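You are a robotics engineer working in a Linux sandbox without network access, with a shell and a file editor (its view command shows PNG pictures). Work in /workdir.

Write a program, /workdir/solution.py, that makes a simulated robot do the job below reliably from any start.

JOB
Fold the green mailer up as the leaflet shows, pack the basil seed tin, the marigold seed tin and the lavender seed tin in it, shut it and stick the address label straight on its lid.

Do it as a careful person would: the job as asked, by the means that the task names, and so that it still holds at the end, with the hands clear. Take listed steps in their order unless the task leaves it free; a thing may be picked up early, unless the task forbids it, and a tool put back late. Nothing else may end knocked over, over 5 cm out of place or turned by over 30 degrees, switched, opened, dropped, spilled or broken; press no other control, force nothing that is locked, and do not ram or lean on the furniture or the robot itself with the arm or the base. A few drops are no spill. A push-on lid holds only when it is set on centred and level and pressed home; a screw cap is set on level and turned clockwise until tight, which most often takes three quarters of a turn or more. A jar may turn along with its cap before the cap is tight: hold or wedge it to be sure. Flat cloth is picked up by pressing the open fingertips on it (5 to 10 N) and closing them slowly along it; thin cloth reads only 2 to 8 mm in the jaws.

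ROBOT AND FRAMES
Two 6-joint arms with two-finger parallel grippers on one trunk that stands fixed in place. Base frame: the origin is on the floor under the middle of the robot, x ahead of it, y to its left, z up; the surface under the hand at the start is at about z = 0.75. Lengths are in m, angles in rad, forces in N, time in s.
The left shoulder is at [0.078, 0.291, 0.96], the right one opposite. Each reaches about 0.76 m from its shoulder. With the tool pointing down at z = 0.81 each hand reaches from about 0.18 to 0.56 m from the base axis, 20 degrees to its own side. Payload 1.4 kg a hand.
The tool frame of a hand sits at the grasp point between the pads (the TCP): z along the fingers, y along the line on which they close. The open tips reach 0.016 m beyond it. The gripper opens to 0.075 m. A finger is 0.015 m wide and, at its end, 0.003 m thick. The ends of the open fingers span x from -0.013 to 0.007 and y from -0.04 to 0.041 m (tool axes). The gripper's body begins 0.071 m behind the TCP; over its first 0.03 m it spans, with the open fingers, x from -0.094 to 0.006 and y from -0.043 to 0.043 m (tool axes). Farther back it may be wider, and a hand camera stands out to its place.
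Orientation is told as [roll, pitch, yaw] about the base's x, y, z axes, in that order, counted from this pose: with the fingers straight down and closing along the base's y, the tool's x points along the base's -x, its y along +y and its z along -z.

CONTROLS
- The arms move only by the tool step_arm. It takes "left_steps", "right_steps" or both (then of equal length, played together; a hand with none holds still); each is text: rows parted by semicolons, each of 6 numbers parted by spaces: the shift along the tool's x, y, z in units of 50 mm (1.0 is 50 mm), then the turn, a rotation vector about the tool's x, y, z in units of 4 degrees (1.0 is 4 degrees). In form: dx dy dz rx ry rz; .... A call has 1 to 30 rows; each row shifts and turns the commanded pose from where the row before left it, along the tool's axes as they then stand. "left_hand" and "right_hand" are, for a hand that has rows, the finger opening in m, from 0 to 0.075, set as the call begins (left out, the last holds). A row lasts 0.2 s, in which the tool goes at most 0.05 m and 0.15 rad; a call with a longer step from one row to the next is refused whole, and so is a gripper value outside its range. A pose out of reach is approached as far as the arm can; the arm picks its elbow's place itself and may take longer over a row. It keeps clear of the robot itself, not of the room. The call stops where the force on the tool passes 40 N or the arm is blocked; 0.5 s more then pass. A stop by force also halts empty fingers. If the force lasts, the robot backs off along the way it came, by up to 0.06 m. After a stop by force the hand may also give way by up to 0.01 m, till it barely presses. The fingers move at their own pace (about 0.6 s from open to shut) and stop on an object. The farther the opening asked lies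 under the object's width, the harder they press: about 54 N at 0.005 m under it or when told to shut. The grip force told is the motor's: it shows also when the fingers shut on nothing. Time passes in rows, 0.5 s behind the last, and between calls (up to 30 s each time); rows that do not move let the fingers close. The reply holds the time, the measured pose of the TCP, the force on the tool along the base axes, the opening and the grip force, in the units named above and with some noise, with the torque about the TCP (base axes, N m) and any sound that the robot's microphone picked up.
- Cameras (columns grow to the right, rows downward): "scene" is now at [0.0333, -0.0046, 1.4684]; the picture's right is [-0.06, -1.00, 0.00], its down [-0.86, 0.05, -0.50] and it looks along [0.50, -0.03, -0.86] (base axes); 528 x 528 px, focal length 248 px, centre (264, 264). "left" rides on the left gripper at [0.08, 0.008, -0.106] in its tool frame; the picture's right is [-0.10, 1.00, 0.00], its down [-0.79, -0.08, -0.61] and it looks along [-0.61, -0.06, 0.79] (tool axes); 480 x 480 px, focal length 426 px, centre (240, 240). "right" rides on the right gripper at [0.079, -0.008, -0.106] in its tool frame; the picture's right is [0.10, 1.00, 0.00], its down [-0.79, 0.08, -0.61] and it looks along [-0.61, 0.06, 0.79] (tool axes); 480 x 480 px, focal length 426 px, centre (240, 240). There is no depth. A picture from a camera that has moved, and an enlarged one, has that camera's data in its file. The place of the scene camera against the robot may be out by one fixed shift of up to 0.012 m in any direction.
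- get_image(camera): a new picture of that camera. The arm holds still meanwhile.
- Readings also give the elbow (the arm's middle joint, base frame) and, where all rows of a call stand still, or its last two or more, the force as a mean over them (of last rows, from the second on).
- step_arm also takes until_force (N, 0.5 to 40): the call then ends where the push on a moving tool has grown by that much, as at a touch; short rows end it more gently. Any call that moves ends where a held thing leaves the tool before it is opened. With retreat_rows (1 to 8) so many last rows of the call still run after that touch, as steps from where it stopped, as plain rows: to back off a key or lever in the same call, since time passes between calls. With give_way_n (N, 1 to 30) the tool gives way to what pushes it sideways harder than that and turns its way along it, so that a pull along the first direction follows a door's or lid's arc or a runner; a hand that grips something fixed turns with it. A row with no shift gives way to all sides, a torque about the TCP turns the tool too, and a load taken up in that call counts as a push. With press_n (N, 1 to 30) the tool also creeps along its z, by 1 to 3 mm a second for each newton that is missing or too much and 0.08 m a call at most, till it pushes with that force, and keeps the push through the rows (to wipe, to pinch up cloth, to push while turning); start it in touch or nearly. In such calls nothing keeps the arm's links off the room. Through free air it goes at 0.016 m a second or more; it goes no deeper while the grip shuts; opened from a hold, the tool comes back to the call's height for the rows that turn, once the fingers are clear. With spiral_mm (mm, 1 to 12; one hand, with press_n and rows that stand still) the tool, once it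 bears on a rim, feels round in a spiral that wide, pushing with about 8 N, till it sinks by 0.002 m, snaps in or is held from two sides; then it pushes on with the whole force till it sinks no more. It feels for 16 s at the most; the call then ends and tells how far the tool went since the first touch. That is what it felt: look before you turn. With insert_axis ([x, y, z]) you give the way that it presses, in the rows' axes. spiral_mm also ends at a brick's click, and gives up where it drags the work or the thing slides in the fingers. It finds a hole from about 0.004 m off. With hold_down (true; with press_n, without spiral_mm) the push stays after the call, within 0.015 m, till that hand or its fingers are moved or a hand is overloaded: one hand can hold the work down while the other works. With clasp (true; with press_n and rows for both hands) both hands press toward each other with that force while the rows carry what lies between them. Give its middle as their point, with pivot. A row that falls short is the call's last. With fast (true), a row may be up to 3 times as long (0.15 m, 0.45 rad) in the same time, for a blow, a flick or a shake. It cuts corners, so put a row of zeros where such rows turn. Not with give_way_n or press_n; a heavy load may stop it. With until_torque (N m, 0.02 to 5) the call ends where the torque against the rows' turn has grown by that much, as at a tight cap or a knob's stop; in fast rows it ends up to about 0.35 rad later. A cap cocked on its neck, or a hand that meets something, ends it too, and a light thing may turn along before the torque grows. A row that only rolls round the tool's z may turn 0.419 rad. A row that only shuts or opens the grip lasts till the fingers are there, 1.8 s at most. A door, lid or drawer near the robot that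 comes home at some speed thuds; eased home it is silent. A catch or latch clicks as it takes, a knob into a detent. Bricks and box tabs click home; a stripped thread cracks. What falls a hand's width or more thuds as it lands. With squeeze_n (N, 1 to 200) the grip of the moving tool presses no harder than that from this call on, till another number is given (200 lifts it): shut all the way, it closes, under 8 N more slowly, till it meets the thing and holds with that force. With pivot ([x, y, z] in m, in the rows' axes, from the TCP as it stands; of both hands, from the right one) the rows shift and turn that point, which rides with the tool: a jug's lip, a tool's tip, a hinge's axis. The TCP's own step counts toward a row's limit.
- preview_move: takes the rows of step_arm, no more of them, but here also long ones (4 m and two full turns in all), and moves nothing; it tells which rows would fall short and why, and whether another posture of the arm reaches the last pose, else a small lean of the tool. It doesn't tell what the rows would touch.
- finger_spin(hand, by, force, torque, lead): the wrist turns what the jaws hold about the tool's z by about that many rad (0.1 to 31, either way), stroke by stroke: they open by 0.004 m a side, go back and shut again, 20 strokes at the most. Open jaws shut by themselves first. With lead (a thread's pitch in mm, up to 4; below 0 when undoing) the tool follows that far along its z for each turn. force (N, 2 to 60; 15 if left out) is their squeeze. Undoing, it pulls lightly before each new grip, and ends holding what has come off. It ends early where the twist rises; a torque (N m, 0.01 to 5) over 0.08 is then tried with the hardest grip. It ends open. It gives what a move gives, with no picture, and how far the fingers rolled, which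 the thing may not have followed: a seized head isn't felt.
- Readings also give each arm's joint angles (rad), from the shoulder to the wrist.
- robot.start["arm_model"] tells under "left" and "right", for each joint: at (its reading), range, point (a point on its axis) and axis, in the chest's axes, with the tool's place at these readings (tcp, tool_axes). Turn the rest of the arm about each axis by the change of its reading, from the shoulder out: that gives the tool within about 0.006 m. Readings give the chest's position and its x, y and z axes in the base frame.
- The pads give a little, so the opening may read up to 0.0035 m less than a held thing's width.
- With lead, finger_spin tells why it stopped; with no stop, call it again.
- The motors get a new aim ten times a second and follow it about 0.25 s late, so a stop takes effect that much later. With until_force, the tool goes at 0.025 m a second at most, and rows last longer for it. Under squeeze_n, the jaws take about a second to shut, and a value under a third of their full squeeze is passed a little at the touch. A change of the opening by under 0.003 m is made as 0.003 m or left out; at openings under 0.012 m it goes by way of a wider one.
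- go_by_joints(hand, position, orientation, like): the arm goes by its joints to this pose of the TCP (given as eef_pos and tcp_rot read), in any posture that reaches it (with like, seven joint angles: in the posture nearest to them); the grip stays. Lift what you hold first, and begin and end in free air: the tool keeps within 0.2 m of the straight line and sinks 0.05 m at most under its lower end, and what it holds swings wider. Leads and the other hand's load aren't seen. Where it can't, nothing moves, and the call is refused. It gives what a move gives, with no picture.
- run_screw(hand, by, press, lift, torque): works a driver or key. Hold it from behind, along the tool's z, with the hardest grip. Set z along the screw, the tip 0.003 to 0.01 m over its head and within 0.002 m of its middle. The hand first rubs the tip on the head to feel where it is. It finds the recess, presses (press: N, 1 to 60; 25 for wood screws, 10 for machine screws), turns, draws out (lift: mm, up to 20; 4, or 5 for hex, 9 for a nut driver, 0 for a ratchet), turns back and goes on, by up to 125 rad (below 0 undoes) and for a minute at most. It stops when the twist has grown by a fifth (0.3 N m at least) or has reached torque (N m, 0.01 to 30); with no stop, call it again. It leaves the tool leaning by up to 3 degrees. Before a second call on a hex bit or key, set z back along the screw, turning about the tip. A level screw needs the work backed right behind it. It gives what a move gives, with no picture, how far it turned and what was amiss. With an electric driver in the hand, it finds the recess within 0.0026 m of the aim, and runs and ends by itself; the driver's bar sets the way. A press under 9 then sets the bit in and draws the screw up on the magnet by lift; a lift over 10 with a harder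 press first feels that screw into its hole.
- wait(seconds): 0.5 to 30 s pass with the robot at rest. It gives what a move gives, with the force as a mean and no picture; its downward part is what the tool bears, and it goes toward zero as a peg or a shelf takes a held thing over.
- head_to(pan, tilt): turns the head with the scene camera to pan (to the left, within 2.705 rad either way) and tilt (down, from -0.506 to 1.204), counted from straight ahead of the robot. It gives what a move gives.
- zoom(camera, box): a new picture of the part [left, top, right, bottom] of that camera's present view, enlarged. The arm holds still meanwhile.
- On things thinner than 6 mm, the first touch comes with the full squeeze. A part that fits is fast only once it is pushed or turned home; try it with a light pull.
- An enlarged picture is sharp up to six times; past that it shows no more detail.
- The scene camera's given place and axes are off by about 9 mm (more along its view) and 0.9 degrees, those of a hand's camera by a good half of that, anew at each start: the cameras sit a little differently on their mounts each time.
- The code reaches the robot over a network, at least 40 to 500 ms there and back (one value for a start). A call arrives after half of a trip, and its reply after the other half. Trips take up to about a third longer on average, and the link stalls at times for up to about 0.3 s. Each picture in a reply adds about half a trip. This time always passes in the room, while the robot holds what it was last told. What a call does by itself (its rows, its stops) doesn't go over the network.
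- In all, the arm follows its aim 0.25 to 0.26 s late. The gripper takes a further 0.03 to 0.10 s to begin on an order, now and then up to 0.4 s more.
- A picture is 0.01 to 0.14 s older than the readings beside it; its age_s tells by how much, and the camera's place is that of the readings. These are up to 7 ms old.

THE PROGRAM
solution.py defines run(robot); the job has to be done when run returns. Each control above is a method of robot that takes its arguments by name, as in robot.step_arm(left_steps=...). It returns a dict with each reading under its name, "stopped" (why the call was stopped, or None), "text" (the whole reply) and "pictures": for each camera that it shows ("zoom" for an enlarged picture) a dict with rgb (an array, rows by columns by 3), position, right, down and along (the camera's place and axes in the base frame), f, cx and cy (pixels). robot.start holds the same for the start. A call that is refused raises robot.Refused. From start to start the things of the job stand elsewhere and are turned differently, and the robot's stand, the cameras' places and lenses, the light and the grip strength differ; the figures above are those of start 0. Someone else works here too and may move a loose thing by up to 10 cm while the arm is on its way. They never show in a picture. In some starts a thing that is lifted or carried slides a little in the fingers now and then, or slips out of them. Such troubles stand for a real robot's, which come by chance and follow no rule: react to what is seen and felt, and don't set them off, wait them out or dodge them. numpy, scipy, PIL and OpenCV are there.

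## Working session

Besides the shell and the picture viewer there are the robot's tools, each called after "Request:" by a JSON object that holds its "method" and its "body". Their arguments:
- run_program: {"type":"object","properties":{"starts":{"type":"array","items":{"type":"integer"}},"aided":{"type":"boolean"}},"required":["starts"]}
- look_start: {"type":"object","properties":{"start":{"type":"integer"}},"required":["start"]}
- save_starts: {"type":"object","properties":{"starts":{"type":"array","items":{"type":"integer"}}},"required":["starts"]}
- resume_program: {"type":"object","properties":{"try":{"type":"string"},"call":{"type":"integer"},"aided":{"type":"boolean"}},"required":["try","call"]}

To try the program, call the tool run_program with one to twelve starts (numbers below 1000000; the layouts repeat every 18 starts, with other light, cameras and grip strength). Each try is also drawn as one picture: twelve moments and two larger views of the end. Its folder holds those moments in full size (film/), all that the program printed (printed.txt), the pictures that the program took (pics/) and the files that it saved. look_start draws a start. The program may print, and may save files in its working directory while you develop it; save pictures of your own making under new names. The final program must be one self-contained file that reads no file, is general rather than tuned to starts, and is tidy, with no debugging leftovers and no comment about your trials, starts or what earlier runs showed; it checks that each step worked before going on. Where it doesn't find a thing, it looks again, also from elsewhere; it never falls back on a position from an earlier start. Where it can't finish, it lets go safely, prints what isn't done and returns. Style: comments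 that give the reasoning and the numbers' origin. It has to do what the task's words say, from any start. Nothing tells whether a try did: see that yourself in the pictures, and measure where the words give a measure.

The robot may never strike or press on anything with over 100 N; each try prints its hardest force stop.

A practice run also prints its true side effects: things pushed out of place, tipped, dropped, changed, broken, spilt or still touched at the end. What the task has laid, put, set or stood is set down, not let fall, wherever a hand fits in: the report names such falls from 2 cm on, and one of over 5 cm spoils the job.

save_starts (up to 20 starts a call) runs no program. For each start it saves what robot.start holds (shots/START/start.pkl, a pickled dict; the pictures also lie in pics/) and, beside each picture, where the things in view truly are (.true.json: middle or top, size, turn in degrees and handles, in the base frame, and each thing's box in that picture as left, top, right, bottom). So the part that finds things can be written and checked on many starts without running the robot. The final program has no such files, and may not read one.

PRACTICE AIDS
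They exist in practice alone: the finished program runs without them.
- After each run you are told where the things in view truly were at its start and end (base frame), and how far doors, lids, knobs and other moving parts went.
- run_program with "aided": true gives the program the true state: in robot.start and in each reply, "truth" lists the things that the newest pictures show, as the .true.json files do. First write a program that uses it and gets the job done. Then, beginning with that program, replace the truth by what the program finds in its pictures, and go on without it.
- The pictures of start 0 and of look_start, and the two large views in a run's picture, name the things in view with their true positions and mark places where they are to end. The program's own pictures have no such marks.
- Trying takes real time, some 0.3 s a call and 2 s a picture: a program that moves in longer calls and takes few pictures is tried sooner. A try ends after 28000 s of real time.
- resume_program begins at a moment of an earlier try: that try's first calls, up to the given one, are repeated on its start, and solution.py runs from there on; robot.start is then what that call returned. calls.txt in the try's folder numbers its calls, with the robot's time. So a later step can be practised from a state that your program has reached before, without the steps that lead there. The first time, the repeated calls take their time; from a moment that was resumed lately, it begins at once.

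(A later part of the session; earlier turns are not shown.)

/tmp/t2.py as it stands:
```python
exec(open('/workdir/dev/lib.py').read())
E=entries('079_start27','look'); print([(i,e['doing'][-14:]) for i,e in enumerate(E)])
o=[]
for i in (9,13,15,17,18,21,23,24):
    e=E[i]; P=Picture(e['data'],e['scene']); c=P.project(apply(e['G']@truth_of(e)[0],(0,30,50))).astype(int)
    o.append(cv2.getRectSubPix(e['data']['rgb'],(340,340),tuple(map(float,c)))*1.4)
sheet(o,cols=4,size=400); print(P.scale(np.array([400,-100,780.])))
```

```bash
cd /workdir && cat src/a_geo.py
```

```text
"""Fold the green mailer, pack three seed tins, shut it and label it.

Lengths are in mm, angles in degrees (joints in rad), forces in N. A pose is a 4 x 4 matrix.
The box frame has its origin on the table under the middle of the mailer's floor, x to the right
along the front wall, y toward the lid and z up. "side" is +1 for right and -1 for left.
"""
import re
from contextlib import suppress

import cv2
import numpy as np
from scipy.ndimage import map_coordinates
from scipy.optimize import least_squares
from scipy.spatial.distance import cdist
from scipy.spatial.transform import Rotation

X, Y, Z = np.eye(3)
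RIGHT, LEFT = 1, -1
NAME = {RIGHT: "right", LEFT: "left"}
TABLE_Z = 750.0  # given with the task


class Trouble(Exception):
    """A step could not be done as planned; the caller looks again and decides."""


# ---------------------------------------------------------------- geometry

def sin(deg):
    return np.sin(np.radians(deg))


def cos(deg):
    return np.cos(np.radians(deg))


def unit(v):
    return np.asarray(v, float) / np.linalg.norm(v)


def cross(a, b):
    return np.array([a[1] * b[2] - a[2] * b[1], a[2] * b[0] - a[0] * b[2], a[0] * b[1] - a[1] * b[0]])


def exp_rot(v):
    """Rotation matrix of a rotation vector in rad."""
    t = np.linalg.norm(v)
    if t < 1e-12:
        return np.eye(3)
    k = np.array([[0, -v[2], v[1]], [v[2], 0, -v[0]], [-v[1], v[0], 0]]) / t
    return np.eye(3) + np.sin(t) * k + (1 - np.cos(t)) * k @ k


def log_rot(r):
    return Rotation.from_matrix(r).as_rotvec()


def pose(r=np.eye(3), p=(0, 0, 0)):
    t = np.eye(4)
    t[:3, :3], t[:3, 3] = r, p
    return t


def shift(x, y, z):
    return pose(p=(x, y, z))


def turn(axis, deg, about=(0, 0, 0)):
    r = exp_rot(np.asarray(axis, float) * np.radians(deg))
    return pose(r, about - r @ about)


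def inverse(t):
    return pose(t[:3, :3].T, -t[:3, :3].T @ t[:3, 3])


def apply(t, points):
    """Moves points by a pose, or by each of a stack of poses."""
    return np.asarray(points, float) @ np.swapaxes(t[..., :3, :3], -1, -2) + (t[:3, 3] if t.ndim == 2 else t[:, None, :3, 3])


def nudge(x):
    """A small pose from three shifts (mm) and three turns (mrad)."""
    return pose(exp_rot(np.asarray(x[3:]) / 1000), x[:3])


def nudge_of(t):
    return np.r_[t[:3, 3], log_rot(t[:3, :3]) * 1000]


def blend(a, b, f):
    w = log_rot(b[:3, :3] @ a[:3, :3].T)
    return pose(exp_rot(w * f) @ a[:3, :3], a[:3, 3] + f * (b[:3, 3] - a[:3, 3]))


def gap(a, b):
    """Distance (mm) and angle (degrees) between two poses."""
    return np.linalg.norm(a[:3, 3] - b[:3, 3]), np.degrees(np.linalg.norm(log_rot(a[:3, :3] @ b[:3, :3].T)))


def hand_pose(tip, back, camera):
    """Pose of the fingertips: back points from them to the wrist, camera roughly to the camera's side."""
    z = -unit(back)
    x = unit(camera - (np.dot(camera, z)) * z)
    return pose(np.c_[x, cross(z, x), z], tip)


def box_frame(x, y, yaw):
    """Box frame in the base frame; yaw 0 has the lid pointing straight away from the robot."""
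    x, y, yaw = np.broadcast_arrays(x, y, yaw)
    o = 0.0 * x
    rows = [[sin(yaw), cos(yaw), o, x], [-cos(yaw), sin(yaw), o, y], [o, o, o + 1, o + TABLE_Z], [o, o, o, o + 1]]
    return np.moveaxis(np.array(rows), (0, 1), (-2, -1))


def place_of(frame):
    return np.array([frame[0, 3], frame[1, 3], np.degrees(np.arctan2(frame[1, 1], frame[0, 1]))])


# ---------------------------------------------------------------- the mailer
# Measured on enlarged pictures of the flat blank. The card is 2 thick and bends about its middle.

FLOOR_X, FLOOR_Y = 85.75, 53.5  # creases of the side walls, and of the front and back walls
WALL = 49.7                     # height of the walls
EAR_X, TOP_X, INNER_X = 83.3, 135.7, 140.5
LID_Y, WING_X, TUCK_Y = 103.4, 77.3, 207.0
MID = 1.0


def both_halves(half):
    return half + [(-x, y) for x, y in reversed(half)]


def mailer_panels():
    """name: (parent, point on the crease, axis of folding up, outline in the flat blank)."""
    ear = [(EAR_X, 55.2), (128.5, 55.3), (132.3, 59.2), (132.3, 86.2), (107.8, 100.2), (EAR_X, 102.0)]
    tuck = [(73.3, TUCK_Y), (73.3, 233), (71, 242), (64, 250), (53, 253.3)]
    wing = [(WING_X, 104.5), (88.5, 109.5), (99.5, 119.5), (109.5, 134), (119.1, 149.8), (119.1, 189.4), (WING_X, 204.7)]
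    panels = {
        "floor": (None, None, None, both_halves([(FLOOR_X, -FLOOR_Y), (FLOOR_X, FLOOR_Y)])),
        "front": ("floor", (0, -FLOOR_Y), -X, both_halves([(EAR_X, -103.0), (EAR_X, -FLOOR_Y)])),
        "back": ("floor", (0, FLOOR_Y), X, both_halves([(EAR_X, FLOOR_Y), (EAR_X, LID_Y)])),
        "lid": ("back", (0, LID_Y), X, both_halves([(WING_X, LID_Y), (WING_X, TUCK_Y)])),
        "tuck": ("lid", (0, TUCK_Y), X, both_halves(tuck))}
    for side in (RIGHT, LEFT):
        def strip(x0, x1, y0, y1):
            return [(x0, -y0), (x1, -y1), (x1, y1), (x0, y0)]
        parts = {"front ear": ("front", EAR_X, [(x, -y) for x, y in reversed(ear)]),
                 "back ear": ("back", EAR_X, ear),
                 "outer": ("floor", FLOOR_X, strip(FLOOR_X, TOP_X, 53.8, 53.8)),
                 "top": (("outer", side), TOP_X, strip(TOP_X, INNER_X, 51.8, 51.5)),
                 "inner": (("top", side), INNER_X, strip(INNER_X, 188.5, 51.5, 48.3)),
                 "wing": ("lid", WING_X, wing)}
        for name, (parent, crease, outline) in parts.items():
            outline = [(side * x, y) for x, y in outline][::side]
            panels[name, side] = (parent, (side * crease, 0), -side * Y, outline)
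    return {name: (parent, at and np.array([*at, MID]), axis, np.array([(x, y, MID) for x, y in outline]))
            for name, (parent, at, axis, outline) in panels.items()}


PANELS = mailer_panels()


def panel_poses(angles):
    """For each panel, the pose that takes its points from the flat blank to the box frame."""
    poses = {"floor": np.eye(4)}
    for name, (parent, at, axis, _) in PANELS.items():
        if parent:
            poses[name] = poses[parent] @ turn(axis, angles.get(name, 0), at)
    return poses


def rolled(angles, side):
    return angles["outer", side] > 85


# ---------------------------------------------------------------- the arms

TIP = shift(0, 0, 16)  # the fingertips end 16 beyond the TCP
DOWN = np.diag([-1.0, 1, -1])
JOINTS = [0, 1, 3, 4, 5, 6]  # the third of the seven readings is a dummy
# From readings of small free moves and of pressing on the table: a joint stays put until its aim
# leads by SLACK (rad), and gives way by 1 / STIFFNESS (rad per N mm).
SLACK = np.array([.005, .020, .010, .009, .011, .011])
STIFFNESS = np.array([70, 70, 70, 10, 10.5, 10]) * 1000.0
LEVER = np.array([450, 450, 400, 250, 200, 100])  # about how far a rad of each joint moves the hand
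# How an arm differs from its readings, from fits to hand pictures. The rows: the joints' zeros (mrad), their
# sag (mrad per N m), and the places of the hand's camera and of the whole arm (mm and mrad).
USUAL_ERRORS = np.array([[0, 0, 5, 0, 0, 0], [0, .8, .8, 8.5, 4, 0], [0, 0, 0, 0, 0, 0], [5, 0, -3, 0, -18, 0]])
ERROR_SPREADS = np.array([[10, 10, 12, 50, 30, 60], [.1, .7, 1.5, 3, 5, .1], [4, 4, 7, 5, 5, 5], [14, 5, 3, 6, 3, .1]])
PLAY = np.array([1.5, 1.2, .3, 0, 1.3, 1.5]) / 1000  # rad by which a joint trails its motor


def tcp_pose(reply, name):
    return pose(Rotation.from_euler("xyz", reply[name + "_tcp_rot"]).as_matrix() @ DOWN, np.array(reply[name + "_eef_pos"]) * 1000)


def camera_pose(data):
    axes = Rotation.from_matrix(np.c_[data["right"], data["down"], data["along"]]).as_matrix()
    return pose(axes, np.array(data["position"]) * 1000)


class Arm:
    """Kinematics of one arm, with the errors of its readings as far as they have been measured."""

    def __init__(self, start, side):
        self.side, self.name = side, NAME[side]
        model, chest = start["arm_model"][self.name], np.array(start["chest position"])
        self.at, self.range = np.array(model["at"])[JOINTS], np.array(model["range"])[JOINTS]
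        self.points = (np.array(model["point"])[JOINTS] + chest) * 1000
        self.axes = np.array([unit(a) for a in np.array(model["axis"])[JOINTS]])
        axes = Rotation.from_matrix(np.array(model["tool_axes"]).T).as_matrix()
        self.tool = pose(axes, (np.array(model["tcp"]) + chest) * 1000)
        self.lens = inverse(tcp_pose(start, self.name)) @ camera_pose(start["pictures"][self.name])
        self.set_errors(np.zeros(24))
        # Link lengths for the closed-form solution, with the upper arm upright and the rest level.
        tcp, p, _ = self.chain([0, 0, np.pi / 2, 0, np.pi / 2, 0])
        self.foot, self.shoulder = p[0, :2], np.array([p[1, 0] - p[0, 0], p[1, 2]])
        self.upper, self.fore = np.linalg.norm(p[2] - p[1]), np.linalg.norm(p[3] - p[2])
        self.crook = np.arctan2(p[3, 2] - p[2, 2], p[3, 0] - p[2, 0])
        self.knuckle = p[4, 0] - p[3, 0]
        self.wrist = apply(inverse(tcp @ TIP), [p[4, 0], p[5, 1], p[5, 2]])

    def set_errors(self, x):
        """x counts in spreads from what is usual."""
        offset, sag, mount, stand = USUAL_ERRORS + ERROR_SPREADS * x.reshape(4, 6)
        self.offset, self.sag, self.mount = offset / 1000, sag / 1000, nudge(mount)
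        self.stand = shift(*self.points[0]) @ nudge(stand) @ shift(*-self.points[0])
        self.unstand = inverse(self.stand)

    def chain(self, q):
        """TCP pose, and a point and the direction of each joint's axis."""
        r, p, points, axes = np.eye(3), np.zeros(3), [], []
        for point, axis, angle in zip(self.points, self.axes, q - self.at):
            points.append(r @ point + p)
            axes.append(r @ axis)
            step = exp_rot(axis * angle)
            p, r = p + r @ (point - step @ point), r @ step
        return pose(r, p) @ self.tool, np.array(points), np.array(axes)

    def jacobian(self, q):
        tcp, points, axes = self.chain(q)
        tip = tcp @ TIP
        return np.vstack([np.cross(axes, tip[:3, 3] - points).T, axes.T]), tip

    def gravity(self, q):
        """Rough torque of the arm's weight about each joint (N m); it only has to scale the sag."""
        tcp, p, axes = self.chain(q)
        at = np.array([p[1], (p[1] + p[2]) / 2, (p[2] + p[3]) / 2, (p[3] + p[4]) / 2, p[5], p[5] + 40 * tcp[:3, 2]])
        mass = np.array([0, 1.4, 1.0, .45, .4, .7])
        return np.array([cross(mass[j:] @ (at[j:] - p[j]), -.00981 * Z) @ axes[j] for j in range(6)])

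    def true_joints(self, q):
        return q + self.offset + self.sag * self.gravity(q)

    def tip(self, q):
        """Where the fingertips truly are at the joint readings q."""
        return self.stand @ self.chain(self.true_joints(q))[0] @ TIP

    def camera(self, q):
        return self.tip(q) @ inverse(TIP) @ self.lens @ self.mount

    def closed_form(self, tip):
        """True joint angles, elbow up, and the room (rad) left to limits, full stretch and singular poses.
        Takes one pose or a stack of them."""
        def dot(a, b):
            return (a * b).sum(-1)

        tip = self.unstand @ tip
        x, z = tip[..., :3, 0], tip[..., :3, 2]
        wrist = tip[..., :3, :3] @ self.wrist + tip[..., :3, 3]
        out = (wrist - [*self.foot, 0]) * [1, 1, 0]
        radius = np.sqrt(dot(out, out))
        u = out / radius[..., None]
        n = u[..., [1, 0, 2]] * [-1, 1, 0]
        pitch = np.arctan2(-z[..., 2], dot(z, u))
        a5 = u * np.sin(pitch)[..., None] + Z * np.cos(pitch)[..., None]
        r = radius - self.shoulder[0] - self.knuckle * np.cos(pitch)
        h = wrist[..., 2] - self.shoulder[1] + self.knuckle * np.sin(pitch)
        c = (r * r + h * h - self.upper ** 2 - self.fore ** 2) / (2 * self.upper * self.fore)
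        bend = np.arccos(np.clip(c, -1, 1))
        q2 = np.arctan2(r, h) - np.arctan2(self.fore * np.sin(bend), self.upper + self.fore * np.cos(bend))
        q3, q5 = bend + self.crook, np.arccos(np.clip(self.side * dot(z, n), -1, 1))
        # The left arm is the mirror image of the right one.
        q = np.stack([self.side * np.arctan2(u[..., 1], u[..., 0]), q2, q3, pitch + np.pi / 2 - q2 - q3, q5,
                      self.side * np.arctan2(dot(x, np.cross(a5, z)), -dot(x, a5))], -1)
        low, high = self.range.T + self.offset
        return q, np.min([np.minimum(q - low, high - q).min(-1), np.where(c < 1, bend - .25, .75 - c),
                          np.minimum(q5, np.pi - q5) - .25, (radius - 90) / 150], 0)

    def regular(self, q):
        """Whether rows can lead through q: elbow and wrist bent, the wrist in front of the shoulder."""
        out = self.shoulder[0] + self.upper * np.sin(q[1]) + self.fore * np.sin(q[1] + q[2] - self.crook)
        return q[2] - self.crook > .2 and .2 < q[4] < np.pi - .2 and out + self.knuckle * np.sin(q[1] + q[2] + q[3]) > 70

    def refine(self, tip, q):
        for _ in range(6):
            j, now = self.jacobian(q)
            error = np.r_[tip[:3, 3] - now[:3, 3], log_rot(tip[:3, :3] @ now[:3, :3].T)]
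            if np.abs(error[:3]).max() < .01 and np.abs(error[3:]).max() < 1e-4:
                break
            q = q + np.linalg.lstsq(j, error, rcond=1e-6)[0]
        return q

    def solve(self, tip):
        """Joint readings at which the fingertips are truly at this pose."""
        q, room = self.closed_form(tip)
        if room > -.1:
            q = self.refine(self.unstand @ tip, q)
            q = q - self.offset - self.sag * self.gravity(q)
            if min((q - self.range[:, 0]).min(), (self.range[:, 1] - q).min()) > .025:
                return q
        raise Trouble(f"the {self.name} hand can't reach {np.round(tip[:3, 3])}")

    def room(self, tips):
        return self.closed_form(np.array(tips))[1].min()
```

```bash
cd /workdir && sed -n 300,395p src/e_job.py
```

```text
    def place_for_side(self, side):
        """The roles of the other hand: on the floor while the wall is rolled, and farther off while it is pressed home."""
        roller = side_edge(side).role(side, (rim_push(side, 9, 6, 9), 0), (face_push(side, 160), 0), (inner_grasp(side, 60, 45), 0),
                                      (straddle(side, 10, 44, 36, 74), 74), (straddle(side, 90, 18, 0, 7), 7))
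        presser = Role(side, [(ridge_press(side, swing, 30), 58) for swing in (82, 0)], 24)
        near = holds(-side, [(-side * 25, 0, 2), (-side * 50, 0, 2)], 18, self.angles)
        far = [Role(-side, [(ridge_hold(-side), 0)], 10)] if self.angles["outer", -side] > 80 else holds(-side, [(-side * 125, 0, 2)], 10, self.angles)
        return [team[1] for team in self.place_for(teams([roller], near), teams([presser], far))]

    def crease_roll(self, side):
        self.hold(self.place_for_side(side)[0])
        if self.angles["top", side] + self.angles["inner", side] < 15:
            self.pry(side, side_edge(side))
        beside = rim_push(side, 9, 6, 9)
        self.go(side, shift(0, 0, 35) @ beside, 0)
        self.to(side, shift(0, 0, 6) @ beside)
        self.settle(side)
        self.to(side, shift(0, 0, -5) @ beside, step=4, keep=True)
        z = float(np.clip(-3 - self.hands[side].lag[2], -3, 3))
        log(self, 'touch z=%.1f' % z, side)  #D
        self.to(side, shift(0, 0, z) @ beside, keep=True)
        self.force_to(side, [shift(0, 0, z) @ rim_push(side, 9, 6)], 4, step=4, free=Z)
        self.press(side, -4 * side * self.frame[:3, 0])
        self.force_to(side, [rim_push(side, roll, 6) for roll in range(15, 51, 7)], 8)
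        log(self, 'r50', side)  #D
        # From 60 degrees on the rim can slide up the finger, which is then safe from slipping over it.
        self.force_to(side, [rim_push(side, *key) for key in along([(50, 6), (62, 9), (80, 20)], 2)], 8, step=5)
        log(self, 'r78', side)  #D
        self.force_to(side, [face_push(side, roll) for roll in (105, 116, 127, 138, 149, 160)], 8, rows=3, pushes={side: 0 * Z})
        log(self, 'r160', side)  #D
        self.call("wait", seconds=10)
        self.to(side, *[face_push(side, roll) for roll in range(145, 69, -15)])
        self.to(side, self.at(side) @ back_off(45))
        self.angles["inner", side] = 87
        log(self, 'released', side)  #D
        self.lift_off(-side)
        self.park(side, -side)

    def lift_outer_wall(self, side):
        self.go(side, inner_grasp(side, 0, 86) @ back_off(45), 36)
        self.reach(side, inner_grasp(side, 0, 86))
        self.pinch(side, "inner wall")
        self.force_to(side, [inner_grasp(side, *key) for key in along([(0, 86), (60, 45)], 7)], 6, rows=3)
        log(self, 'lifted', side)  #D
        self.call("wait", seconds=6)
        self.to(side, *[inner_grasp(side, *key) for key in along([(60, 45), (28, 78)], 4)])
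        self.grip(side, 30)
        self.to(side, self.at(side) @ back_off(40))
        self.angles.update({("outer", side): 32, ("inner", side): 78})
        log(self, 'let go', side)  #D

    def close_side(self, side):
        first = shift(side * 8, 0, 0) @ straddle(side, 18, 40, 36, 74)
        self.go(side, first @ back_off(60), 74)
        self.reach(side, first)
        self.force_to(side, [straddle(side, outer, 37, 36, 74) for outer in range(20, 91, 10)], 6, rows=3)
        log(self, 'upright', side)  #D
        for key in along([(37, 36, 74), (37, 36, 56), (35, 25, 42), (26, 16, 36), (24, 7, 24), (24, 0, 7)], 2):
            self.force_to(side, [straddle(side, 90, *key)], 8, step=4, rows=3, widths={side: key[2]})
        self.grip(side, 0)
        log(self, 'squeezed', side, -side)  #D
        self.angles.update({(name, side): 90 for name in ("outer", "top", "inner", "front ear", "back ear")}, front=89, back=89, lid=-44)

    def press_home(self, side, holder):
        self.press(side, -4 * Z)
        self.let_go_floor(-side)
        self.hold(holder, above=40)
        log(self, 'far hold', -side)  #D
        for width in (14, 28, 43, 58):
            self.force_to(side, [ridge_press(side, 0, 34, width)], 5, step=4, rows=4, widths={side: width}, pushes={side: 0 * Z})
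        log(self, 'opened', side)  #D
        self.force_to(side, [ridge_press(side, swing, 35) for swing in (20, 40, 60, 82)], 5, rows=3)
        outward = 3 * side * self.frame[:3, 0]
        self.press(side, outward)
        snap(self, 'swung', side, at=(side * 90, 0, 30), half=120)  #D
        self.click_home(side)

    def click_home(self, side):
        outward = 3 * side * self.frame[:3, 0]
        self.clicks = 0
        self.to(side, ridge_press(side, 82, 26), step=3, keep=True)
        for force in (12, 20, 26, 32):
            if self.clicks < 2:
                self.press(side, outward - force * Z)
                log(self, 'f%d' % force, side)  #D
        self.lift_off(side, 50)
        self.lift_off(-side, 50)
        self.park(side, -side)

    def fold_side(self, side):
        near, far = self.place_for_side(side)
        self.hold(near)
        for wall in ("front", "back"):
            if self.angles[wall] < 84:
                self.stand_wall(side, wall)
        if self.angles["outer", side] < 22:
```

```bash
cd /workdir && cat src/c_things.py && cat dev/t2.py dev/t3.py dev/lib.py dev/ed.py
```

```text
# ---------------------------------------------------------------- seeing the other things
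# Sizes and heights were measured on enlarged pictures.

TRAY_SIDE, TRAY_FLOOR, TRAY_RIM = 170, 24, 31
TIN_RADIUS, TIN_HEIGHT, TIN_RING = 21, 17, 17.7  # a white ring is printed round the name on each lid
TIN_HUES = {"basil": 125, "marigold": 29, "lavender": 282, "tomato": 3}
FEEDER_TOP = 75


def rectangles(mask, xs, ys):
    """Middle, short and long side, direction of the long side and filled share of each patch of a top view."""
    step = xs[1] - xs[0]
    for contour in cv2.findContours(mask.astype(np.uint8), cv2.RETR_EXTERNAL, cv2.CHAIN_APPROX_NONE)[0]:
        if len(contour) * step > 100:
            corners = cv2.boxPoints(cv2.minAreaRect(contour))[:, ::-1] * step + (xs[0], ys[0])
            short, long = sorted(np.diff(corners[:3], axis=0), key=np.linalg.norm)
            sides = np.linalg.norm([short, long], axis=1)
            yield corners.mean(0), sides, unit([*long, 0]) * np.sign(long[0] or 1), cv2.contourArea(contour) * step ** 2 / sides.prod()


def axes_round(point, half, step):
    return [np.arange(middle - half, middle + half, step) for middle in point[:2]]


def first_step(xs, steps, least):
    """Where the first great step lies; each of the steps spans 10 of the xs. The last x if there is none."""
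    first = np.argmax(steps > least)
    return xs[5 + first + np.argmax(steps[first:first + 12])] if steps.max() > least else xs[-1]


def find_table_edge(picture, frame):
    """The first line across the whole table on the way from the mailer to the robot."""
    xs = np.arange(frame[0, 3] - 20, HIDDEN_X - 1, -1.0)
    light = np.log(picture.top_view(xs, np.arange(-450, 350, 4.0), TABLE_Z) + 10)
    return first_step(xs, np.abs(np.median(light[10:] - light[:-10], axis=1)).max(-1), .12)


def find_leaflet(picture, frame):
    """The x at which the wide, pale leaflet stands; only clutter lies beyond."""
    xs = np.arange(frame[0, 3] + 100, 900, 1.0)
    light = np.log(np.percentile(picture.top_view(xs, np.arange(-600, 400, 4.0), TABLE_Z).min(-1), 75, axis=1) + 10)
    return first_step(xs, light[10:] - light[:-10], .25)


def find_tray(picture):
    """The pose of the one square of its size that is coloured like wood, or None."""
    xs, ys = np.arange(150, 800, 2.0), np.arange(-650, 650, 2.0)
    red, green, blue = np.moveaxis(picture.top_view(xs, ys, TABLE_Z + TRAY_RIM), -1, 0)
    wood = tidy((red - blue > .33 * red + 8) & (green < red), 3, 1)
    options = [(np.abs(sides - TRAY_SIDE).max(), *middle, *ahead) for middle, sides, ahead, _ in rectangles(wood, xs, ys)]
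    if not options or min(options)[0] > 35:
        return None
    _, x, y, *ahead = min(options)
    return pose(np.c_[ahead, cross(Z, ahead), Z], (x, y, TABLE_Z))


def find_tins(picture, near, half, floor, least=.3):
    """{name: foot} of the tins that stand within half of a point, on something floor above the table.
    A lid's ring matches by 0.4 to 0.9 unless the lid glares, other things by less than 0.2."""
    step, top = .5, TABLE_Z + floor + TIN_HEIGHT
    xs, ys = axes_round(near, half + TIN_RADIUS, step)
    view = picture.top_view(xs, ys, top)
    pale = np.log(view.min(-1) + 20)
    lines = np.clip(cv2.GaussianBlur(pale, (0, 0), .5 / step) - cv2.GaussianBlur(pale, (0, 0), 1.6 / step), -.04, .04) / .04
    radius = np.hypot(*np.mgrid[-50:51, -50:51]) * step
    ring, beside = np.abs(radius - TIN_RING) < .6, np.abs(np.abs(radius - TIN_RING) - 1.8) < .6
    match = cv2.filter2D(lines, -1, ring / ring.sum() / 2 - beside / beside.sum() / 2)
    found = {}
    for _ in range(4):
        row, column = np.unravel_index(match.argmax(), match.shape)
        if match[row, column] < least:
            break
        away = np.hypot(xs[:, None] - xs[row], ys - ys[column])
        lid = view[away < TIN_RADIUS - 1]
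        colour = lid[np.argsort((lid.min(1) + 20) / (lid.max(1) + 20))[:len(lid) // 4]].mean(0)  # the part with the least print and glare
        hue = cv2.cvtColor(colour[None, None] / 255, cv2.COLOR_RGB2HSV)[0, 0, 0]
        name = min(TIN_HUES, key=lambda name: abs((TIN_HUES[name] - hue + 180) % 360 - 180))
        found.setdefault(name, np.array([xs[row], ys[column], TABLE_Z + floor]))
        if globals().get('VERBOSE'): print('      ring %.2f hue %.0f' % (match[row, column], hue), name)  #D
        match[away < 1.7 * TIN_RADIUS] = 0
    return found


def find_label(picture, near, half, z):
    """The pose of the label if it lies level at about this height, with x along it and away from the robot, or None."""
    step = max(.5, half / 300)
    xs, ys = axes_round(near, half, step)
    pale = picture.top_view(xs, ys, z).min(-1)
    options = []
    for share in (.5, .7):
        white = pale > share * np.percentile(pale, 99.7) + (1 - share) * np.median(pale)
        for middle, sides, ahead, filled in rectangles(tidy(white, 3 / step, 2 / step), xs, ys):
            ratios = sides / (2 * LABEL_HALF[:2])
            if np.abs(ratios - 1).max() < .15 and filled > .8:
                options.append((share + np.ptp(ratios) - filled, *middle, *ahead))
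    if not options:
        return None
    _, x, y, *ahead = min(options)
    return pose(np.c_[ahead, cross(Z, ahead), Z], (x, y, z))


# ---------------------------------------------------------------- calibration

class Calibration:
    """Fits the errors of the arms' readings and of the three cameras' places to views of the flat blank."""
    SCENE = np.array([10, 10, 14, 16, 16, 16])  # spread of the scene camera's place (mm, mrad), after the task's figures

    def __init__(self, arms, scene):
        self.arms, self.given, self.scene = arms, scene, scene
        self.views, self.places, self.errors = [], np.zeros((0, 3)), np.zeros(54)

    def new_place(self, frame, *fit):
        """The scene camera has found the blank at a new place."""
        self.places = np.vstack([self.places, place_of(frame)])
        self.add(0, None, *fit)

    def forget(self, first, last):
        del self.views[first:last]
        self.solve()

    @property
    def frame(self):
        return box_frame(*self.places[-1])

    def add(self, side, q, camera, covariance):
        """side is 0 for the scene camera. An arm strays from its model by about 1 mm and 3 mrad."""
        stray = np.diag([1, 1, 1, 9, 9, 9]) * (1 if side else .05)
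        self.views.append((side, q, camera, np.linalg.cholesky(np.linalg.inv(covariance + stray)).T, len(self.places) - 1))
        self.solve()

    def use(self, x):
        self.errors, self.places = x[:54], x[54:].reshape(-1, 3)
        self.scene = self.given @ nudge(x[:6] * self.SCENE)
        for arm, errors in zip(self.arms.values(), x[6:54].reshape(2, -1)):
            arm.set_errors(errors)

    def solve(self):
        def misfit(x):
            self.use(x)
            rows = [self.errors, (x - start)[54:] / 100]
            for side, q, camera, weight, number in self.views:
                place = self.arms[side].camera(q) if side else self.scene
                row = weight @ nudge_of(inverse(box_frame(*self.places[number])) @ place @ inverse(camera))
                rows.append(row / (1 + row @ row / 40) ** .25)  # a view that fits badly counts less
            return np.concatenate(rows)

        start = np.r_[self.errors, self.places.ravel()]
        self.use(least_squares(misfit, start, max_nfev=4).x)


def survey_views(arm, frame, obstacles, count):
    """Joint angles for views of the blank's outline, as unlike as can be; the first sees the most of it."""
    random, options = np.random.default_rng(1), []
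    outline = apply(frame, EDGE_POINT[EDGE_CUT])
    for _ in range(4000):
        back = lean(*random.uniform(-48, 48, 2))
        tip = hand_pose(apply(frame, random.uniform((-170, -110, 60), (170, 200, 230))), back, random.normal(size=3))
        q, room = arm.closed_form(tip)
        seen = apply(inverse(tip @ inverse(TIP) @ arm.lens), outline)
        across, down = seen[:, :2].T / seen[:, 2].clip(1)
        # The fingers fill the lower part of the picture.
        points = ((np.abs(across) < .5) & (down > -.5) & (down < -.05 + .5 * np.abs(across))).sum()
        if room > .25 and points > 60 and obstacles.clearance(arm, q, 75) > 40:
            options.append((points, *q))
    if len(options) < count:
        raise Trouble(f"the {arm.name} hand has no view of the mailer")
    options = np.array(sorted(options, reverse=True))[:, 1:]
    chosen = [0]
    while len(chosen) < count:
        chosen.append(cdist(options * (2, 2, 2, 1.5, 1.5, .6), options[chosen] * (2, 2, 2, 1.5, 1.5, .6)).min(1).argmax())
    tour, rest = chosen[:1], chosen[1:]
    while rest:
        tour.append(rest.pop(np.abs(options[rest] - options[tour[-1]]).max(1).argmin()))
    return options[tour]
exec(open('/workdir/dev/lib.py').read())
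E=entries('082_start27','look')[-5:]
for e in E:
    F,a=truth_of(e); F=e['G']@F; P=Picture(e['data'],e['scene'])
    g={**e['guesses'][0],'lid':90,'tuck':90,'back':91,('wing',1):90,('wing',-1):90}
    f,_=refine_mailer(P,e['est'][0],g,(6,4,3))
    ops=np.arange(20,-8,-1.)
    pts=np.array([apply(f@panel_poses({'back':91,'lid':89-o})['lid'],[(x,TUCK_Y,0) for x in np.arange(-68,-12,2)]) for o in ops])
    lv=np.median(sample(P.level,P.project(pts.reshape(-1,3))).reshape(len(ops),-1),1)
    print('%.1f'%(180-a['lid']-a['back']),apply(inverse(F),f[:3,3]),lv.round().astype(int))
print(ops)
exec(open('/workdir/dev/lib.py').read())
VERBOSE=1; ims=[]
for run in('082_start36','082_start27'):
  for e in entries(run,'tinhand'):
    if e['tag']!='over': continue
    P=Picture(e['data'],e['cam']); t=apply(e['G'],np.array(e['truth'][e['name']+' seed tin']['centre'])*1000)
    print(run,e['name'],t,'tip',e['tip'][:3,3])
    print({k:v-t for k,v in find_tins(P,t,15,24,.1).items()})
    ims+=[P.rgb,P.top_view(*axes_round(t,40,.25),791)]
sheet(ims[:4]+ims[8:12],size=400)
import pickle,time,sys,glob,json
exec(''.join(open('/workdir/src/'+f).read() for f in('a_geo.py','b_motion.py','c_sight.py','c_things.py','d_moves.py','e_eyes.py','e_job.py'))+open('/workdir/dev/aid.py').read())
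np.set_printoptions(precision=1,suppress=True,linewidth=200)
def entries(run,kind=None):
    f=open('/workdir/runs/%s/data.pkl'%run,'rb'); o=[]; l=open('/workdir/runs/%s/log.txt'%run).readline().split()
    c=undump(pickle.load(open(l[1],'rb'))[0],None).calibration if l[0]=='from' and run<'082' else None
    while True:
        try: e=pickle.load(f)
        except EOFError: return o
        if kind in(None,e['kind']): e['data']['rgb']=cv2.imdecode(e['data']['rgb'],1); e['run']=run; e['scene']=camera_pose(e['data'])@inverse(c.given)@c.scene if c and e['kind'] in('look','glance') else e['scene']; o.append(e)
def truth_of(e):
    class R: truth=e['truth']
    return true_state(R)
def start_of(run): return pickle.load(open('/workdir/runs/%s/start.pkl'%run,'rb'))
def sheet(ims,path='/workdir/view/a.png',cols=4,size=400):
    S=[cv2.resize(np.uint8(np.clip(i,0,255))[...,::-1].copy(),(size,size),interpolation=cv2.INTER_AREA) for i in ims]; S=S+[S[0]*0]*(-len(S)%cols)
    cv2.imwrite(path,np.vstack([np.hstack(S[i:i+cols]) for i in range(0,len(S),cols)]))
def overlay(P,cam,angles,tag=''):
    im=np.uint8(np.clip(P.rgb*1.3,0,255)).copy(); E=Edges(P,cam,angles,3)
    for p,o,f in zip(E.pixels,E.outer,E.found): cv2.circle(im,tuple(np.int32(p*8)),10,((255,255,0) if o else (0,255,255)) if f else (255,0,0),-1,shift=3)
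    cv2.putText(im,tag,(3,16),0,.6,(255,255,255),2); return im

def pic_of(path):
    d=json.load(open(path[:-3]+'json')); d['rgb']=cv2.imread(path)[...,::-1]; return d
def overview_of(run,scene):
    return Picture(pic_of(sorted(glob.glob('/workdir/runs/%s/pics/*zoom.png'%run))[0]),scene)
import re
def sub(p,a,b,cnt=1):
    s=open('/workdir/src/'+p).read(); assert s.count(a)>=1,('missing',a[:60]); assert cnt==0 or s.count(a)==cnt,('count',s.count(a),a[:60]); open('/workdir/src/'+p,'w').write(s.replace(a,b))
def method(p,name,new):
    """replace a def (top level or method) by new text"""
    s=open('/workdir/src/'+p).read(); m=re.search(r'^( *)(def|class) %s\b.*?(?=^\n*\1(?:def |class |@)|^\n*[^\s]|\Z)'%name,s,re.S|re.M) if 0 else None
    L=s.split('\n'); i=[k for k,l in enumerate(L) if re.match(r' *(def|class) %s\b'%name,l)]; assert len(i)==1,(name,i); i=i[0]
    ind=len(L[i])-len(L[i].lstrip()); j=i+1
    while j<len(L) and (not L[j].strip() or len(L[j])-len(L[j].lstrip())>ind): j+=1
    while not L[j-1].strip(): j-=1
    new=new.strip('\n')
    if not new:
        while j<len(L) and not L[j].strip(): j+=1
    open('/workdir/src/'+p,'w').write('\n'.join(L[:i]+(new.split('\n') if new else [])+L[j:]))
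```

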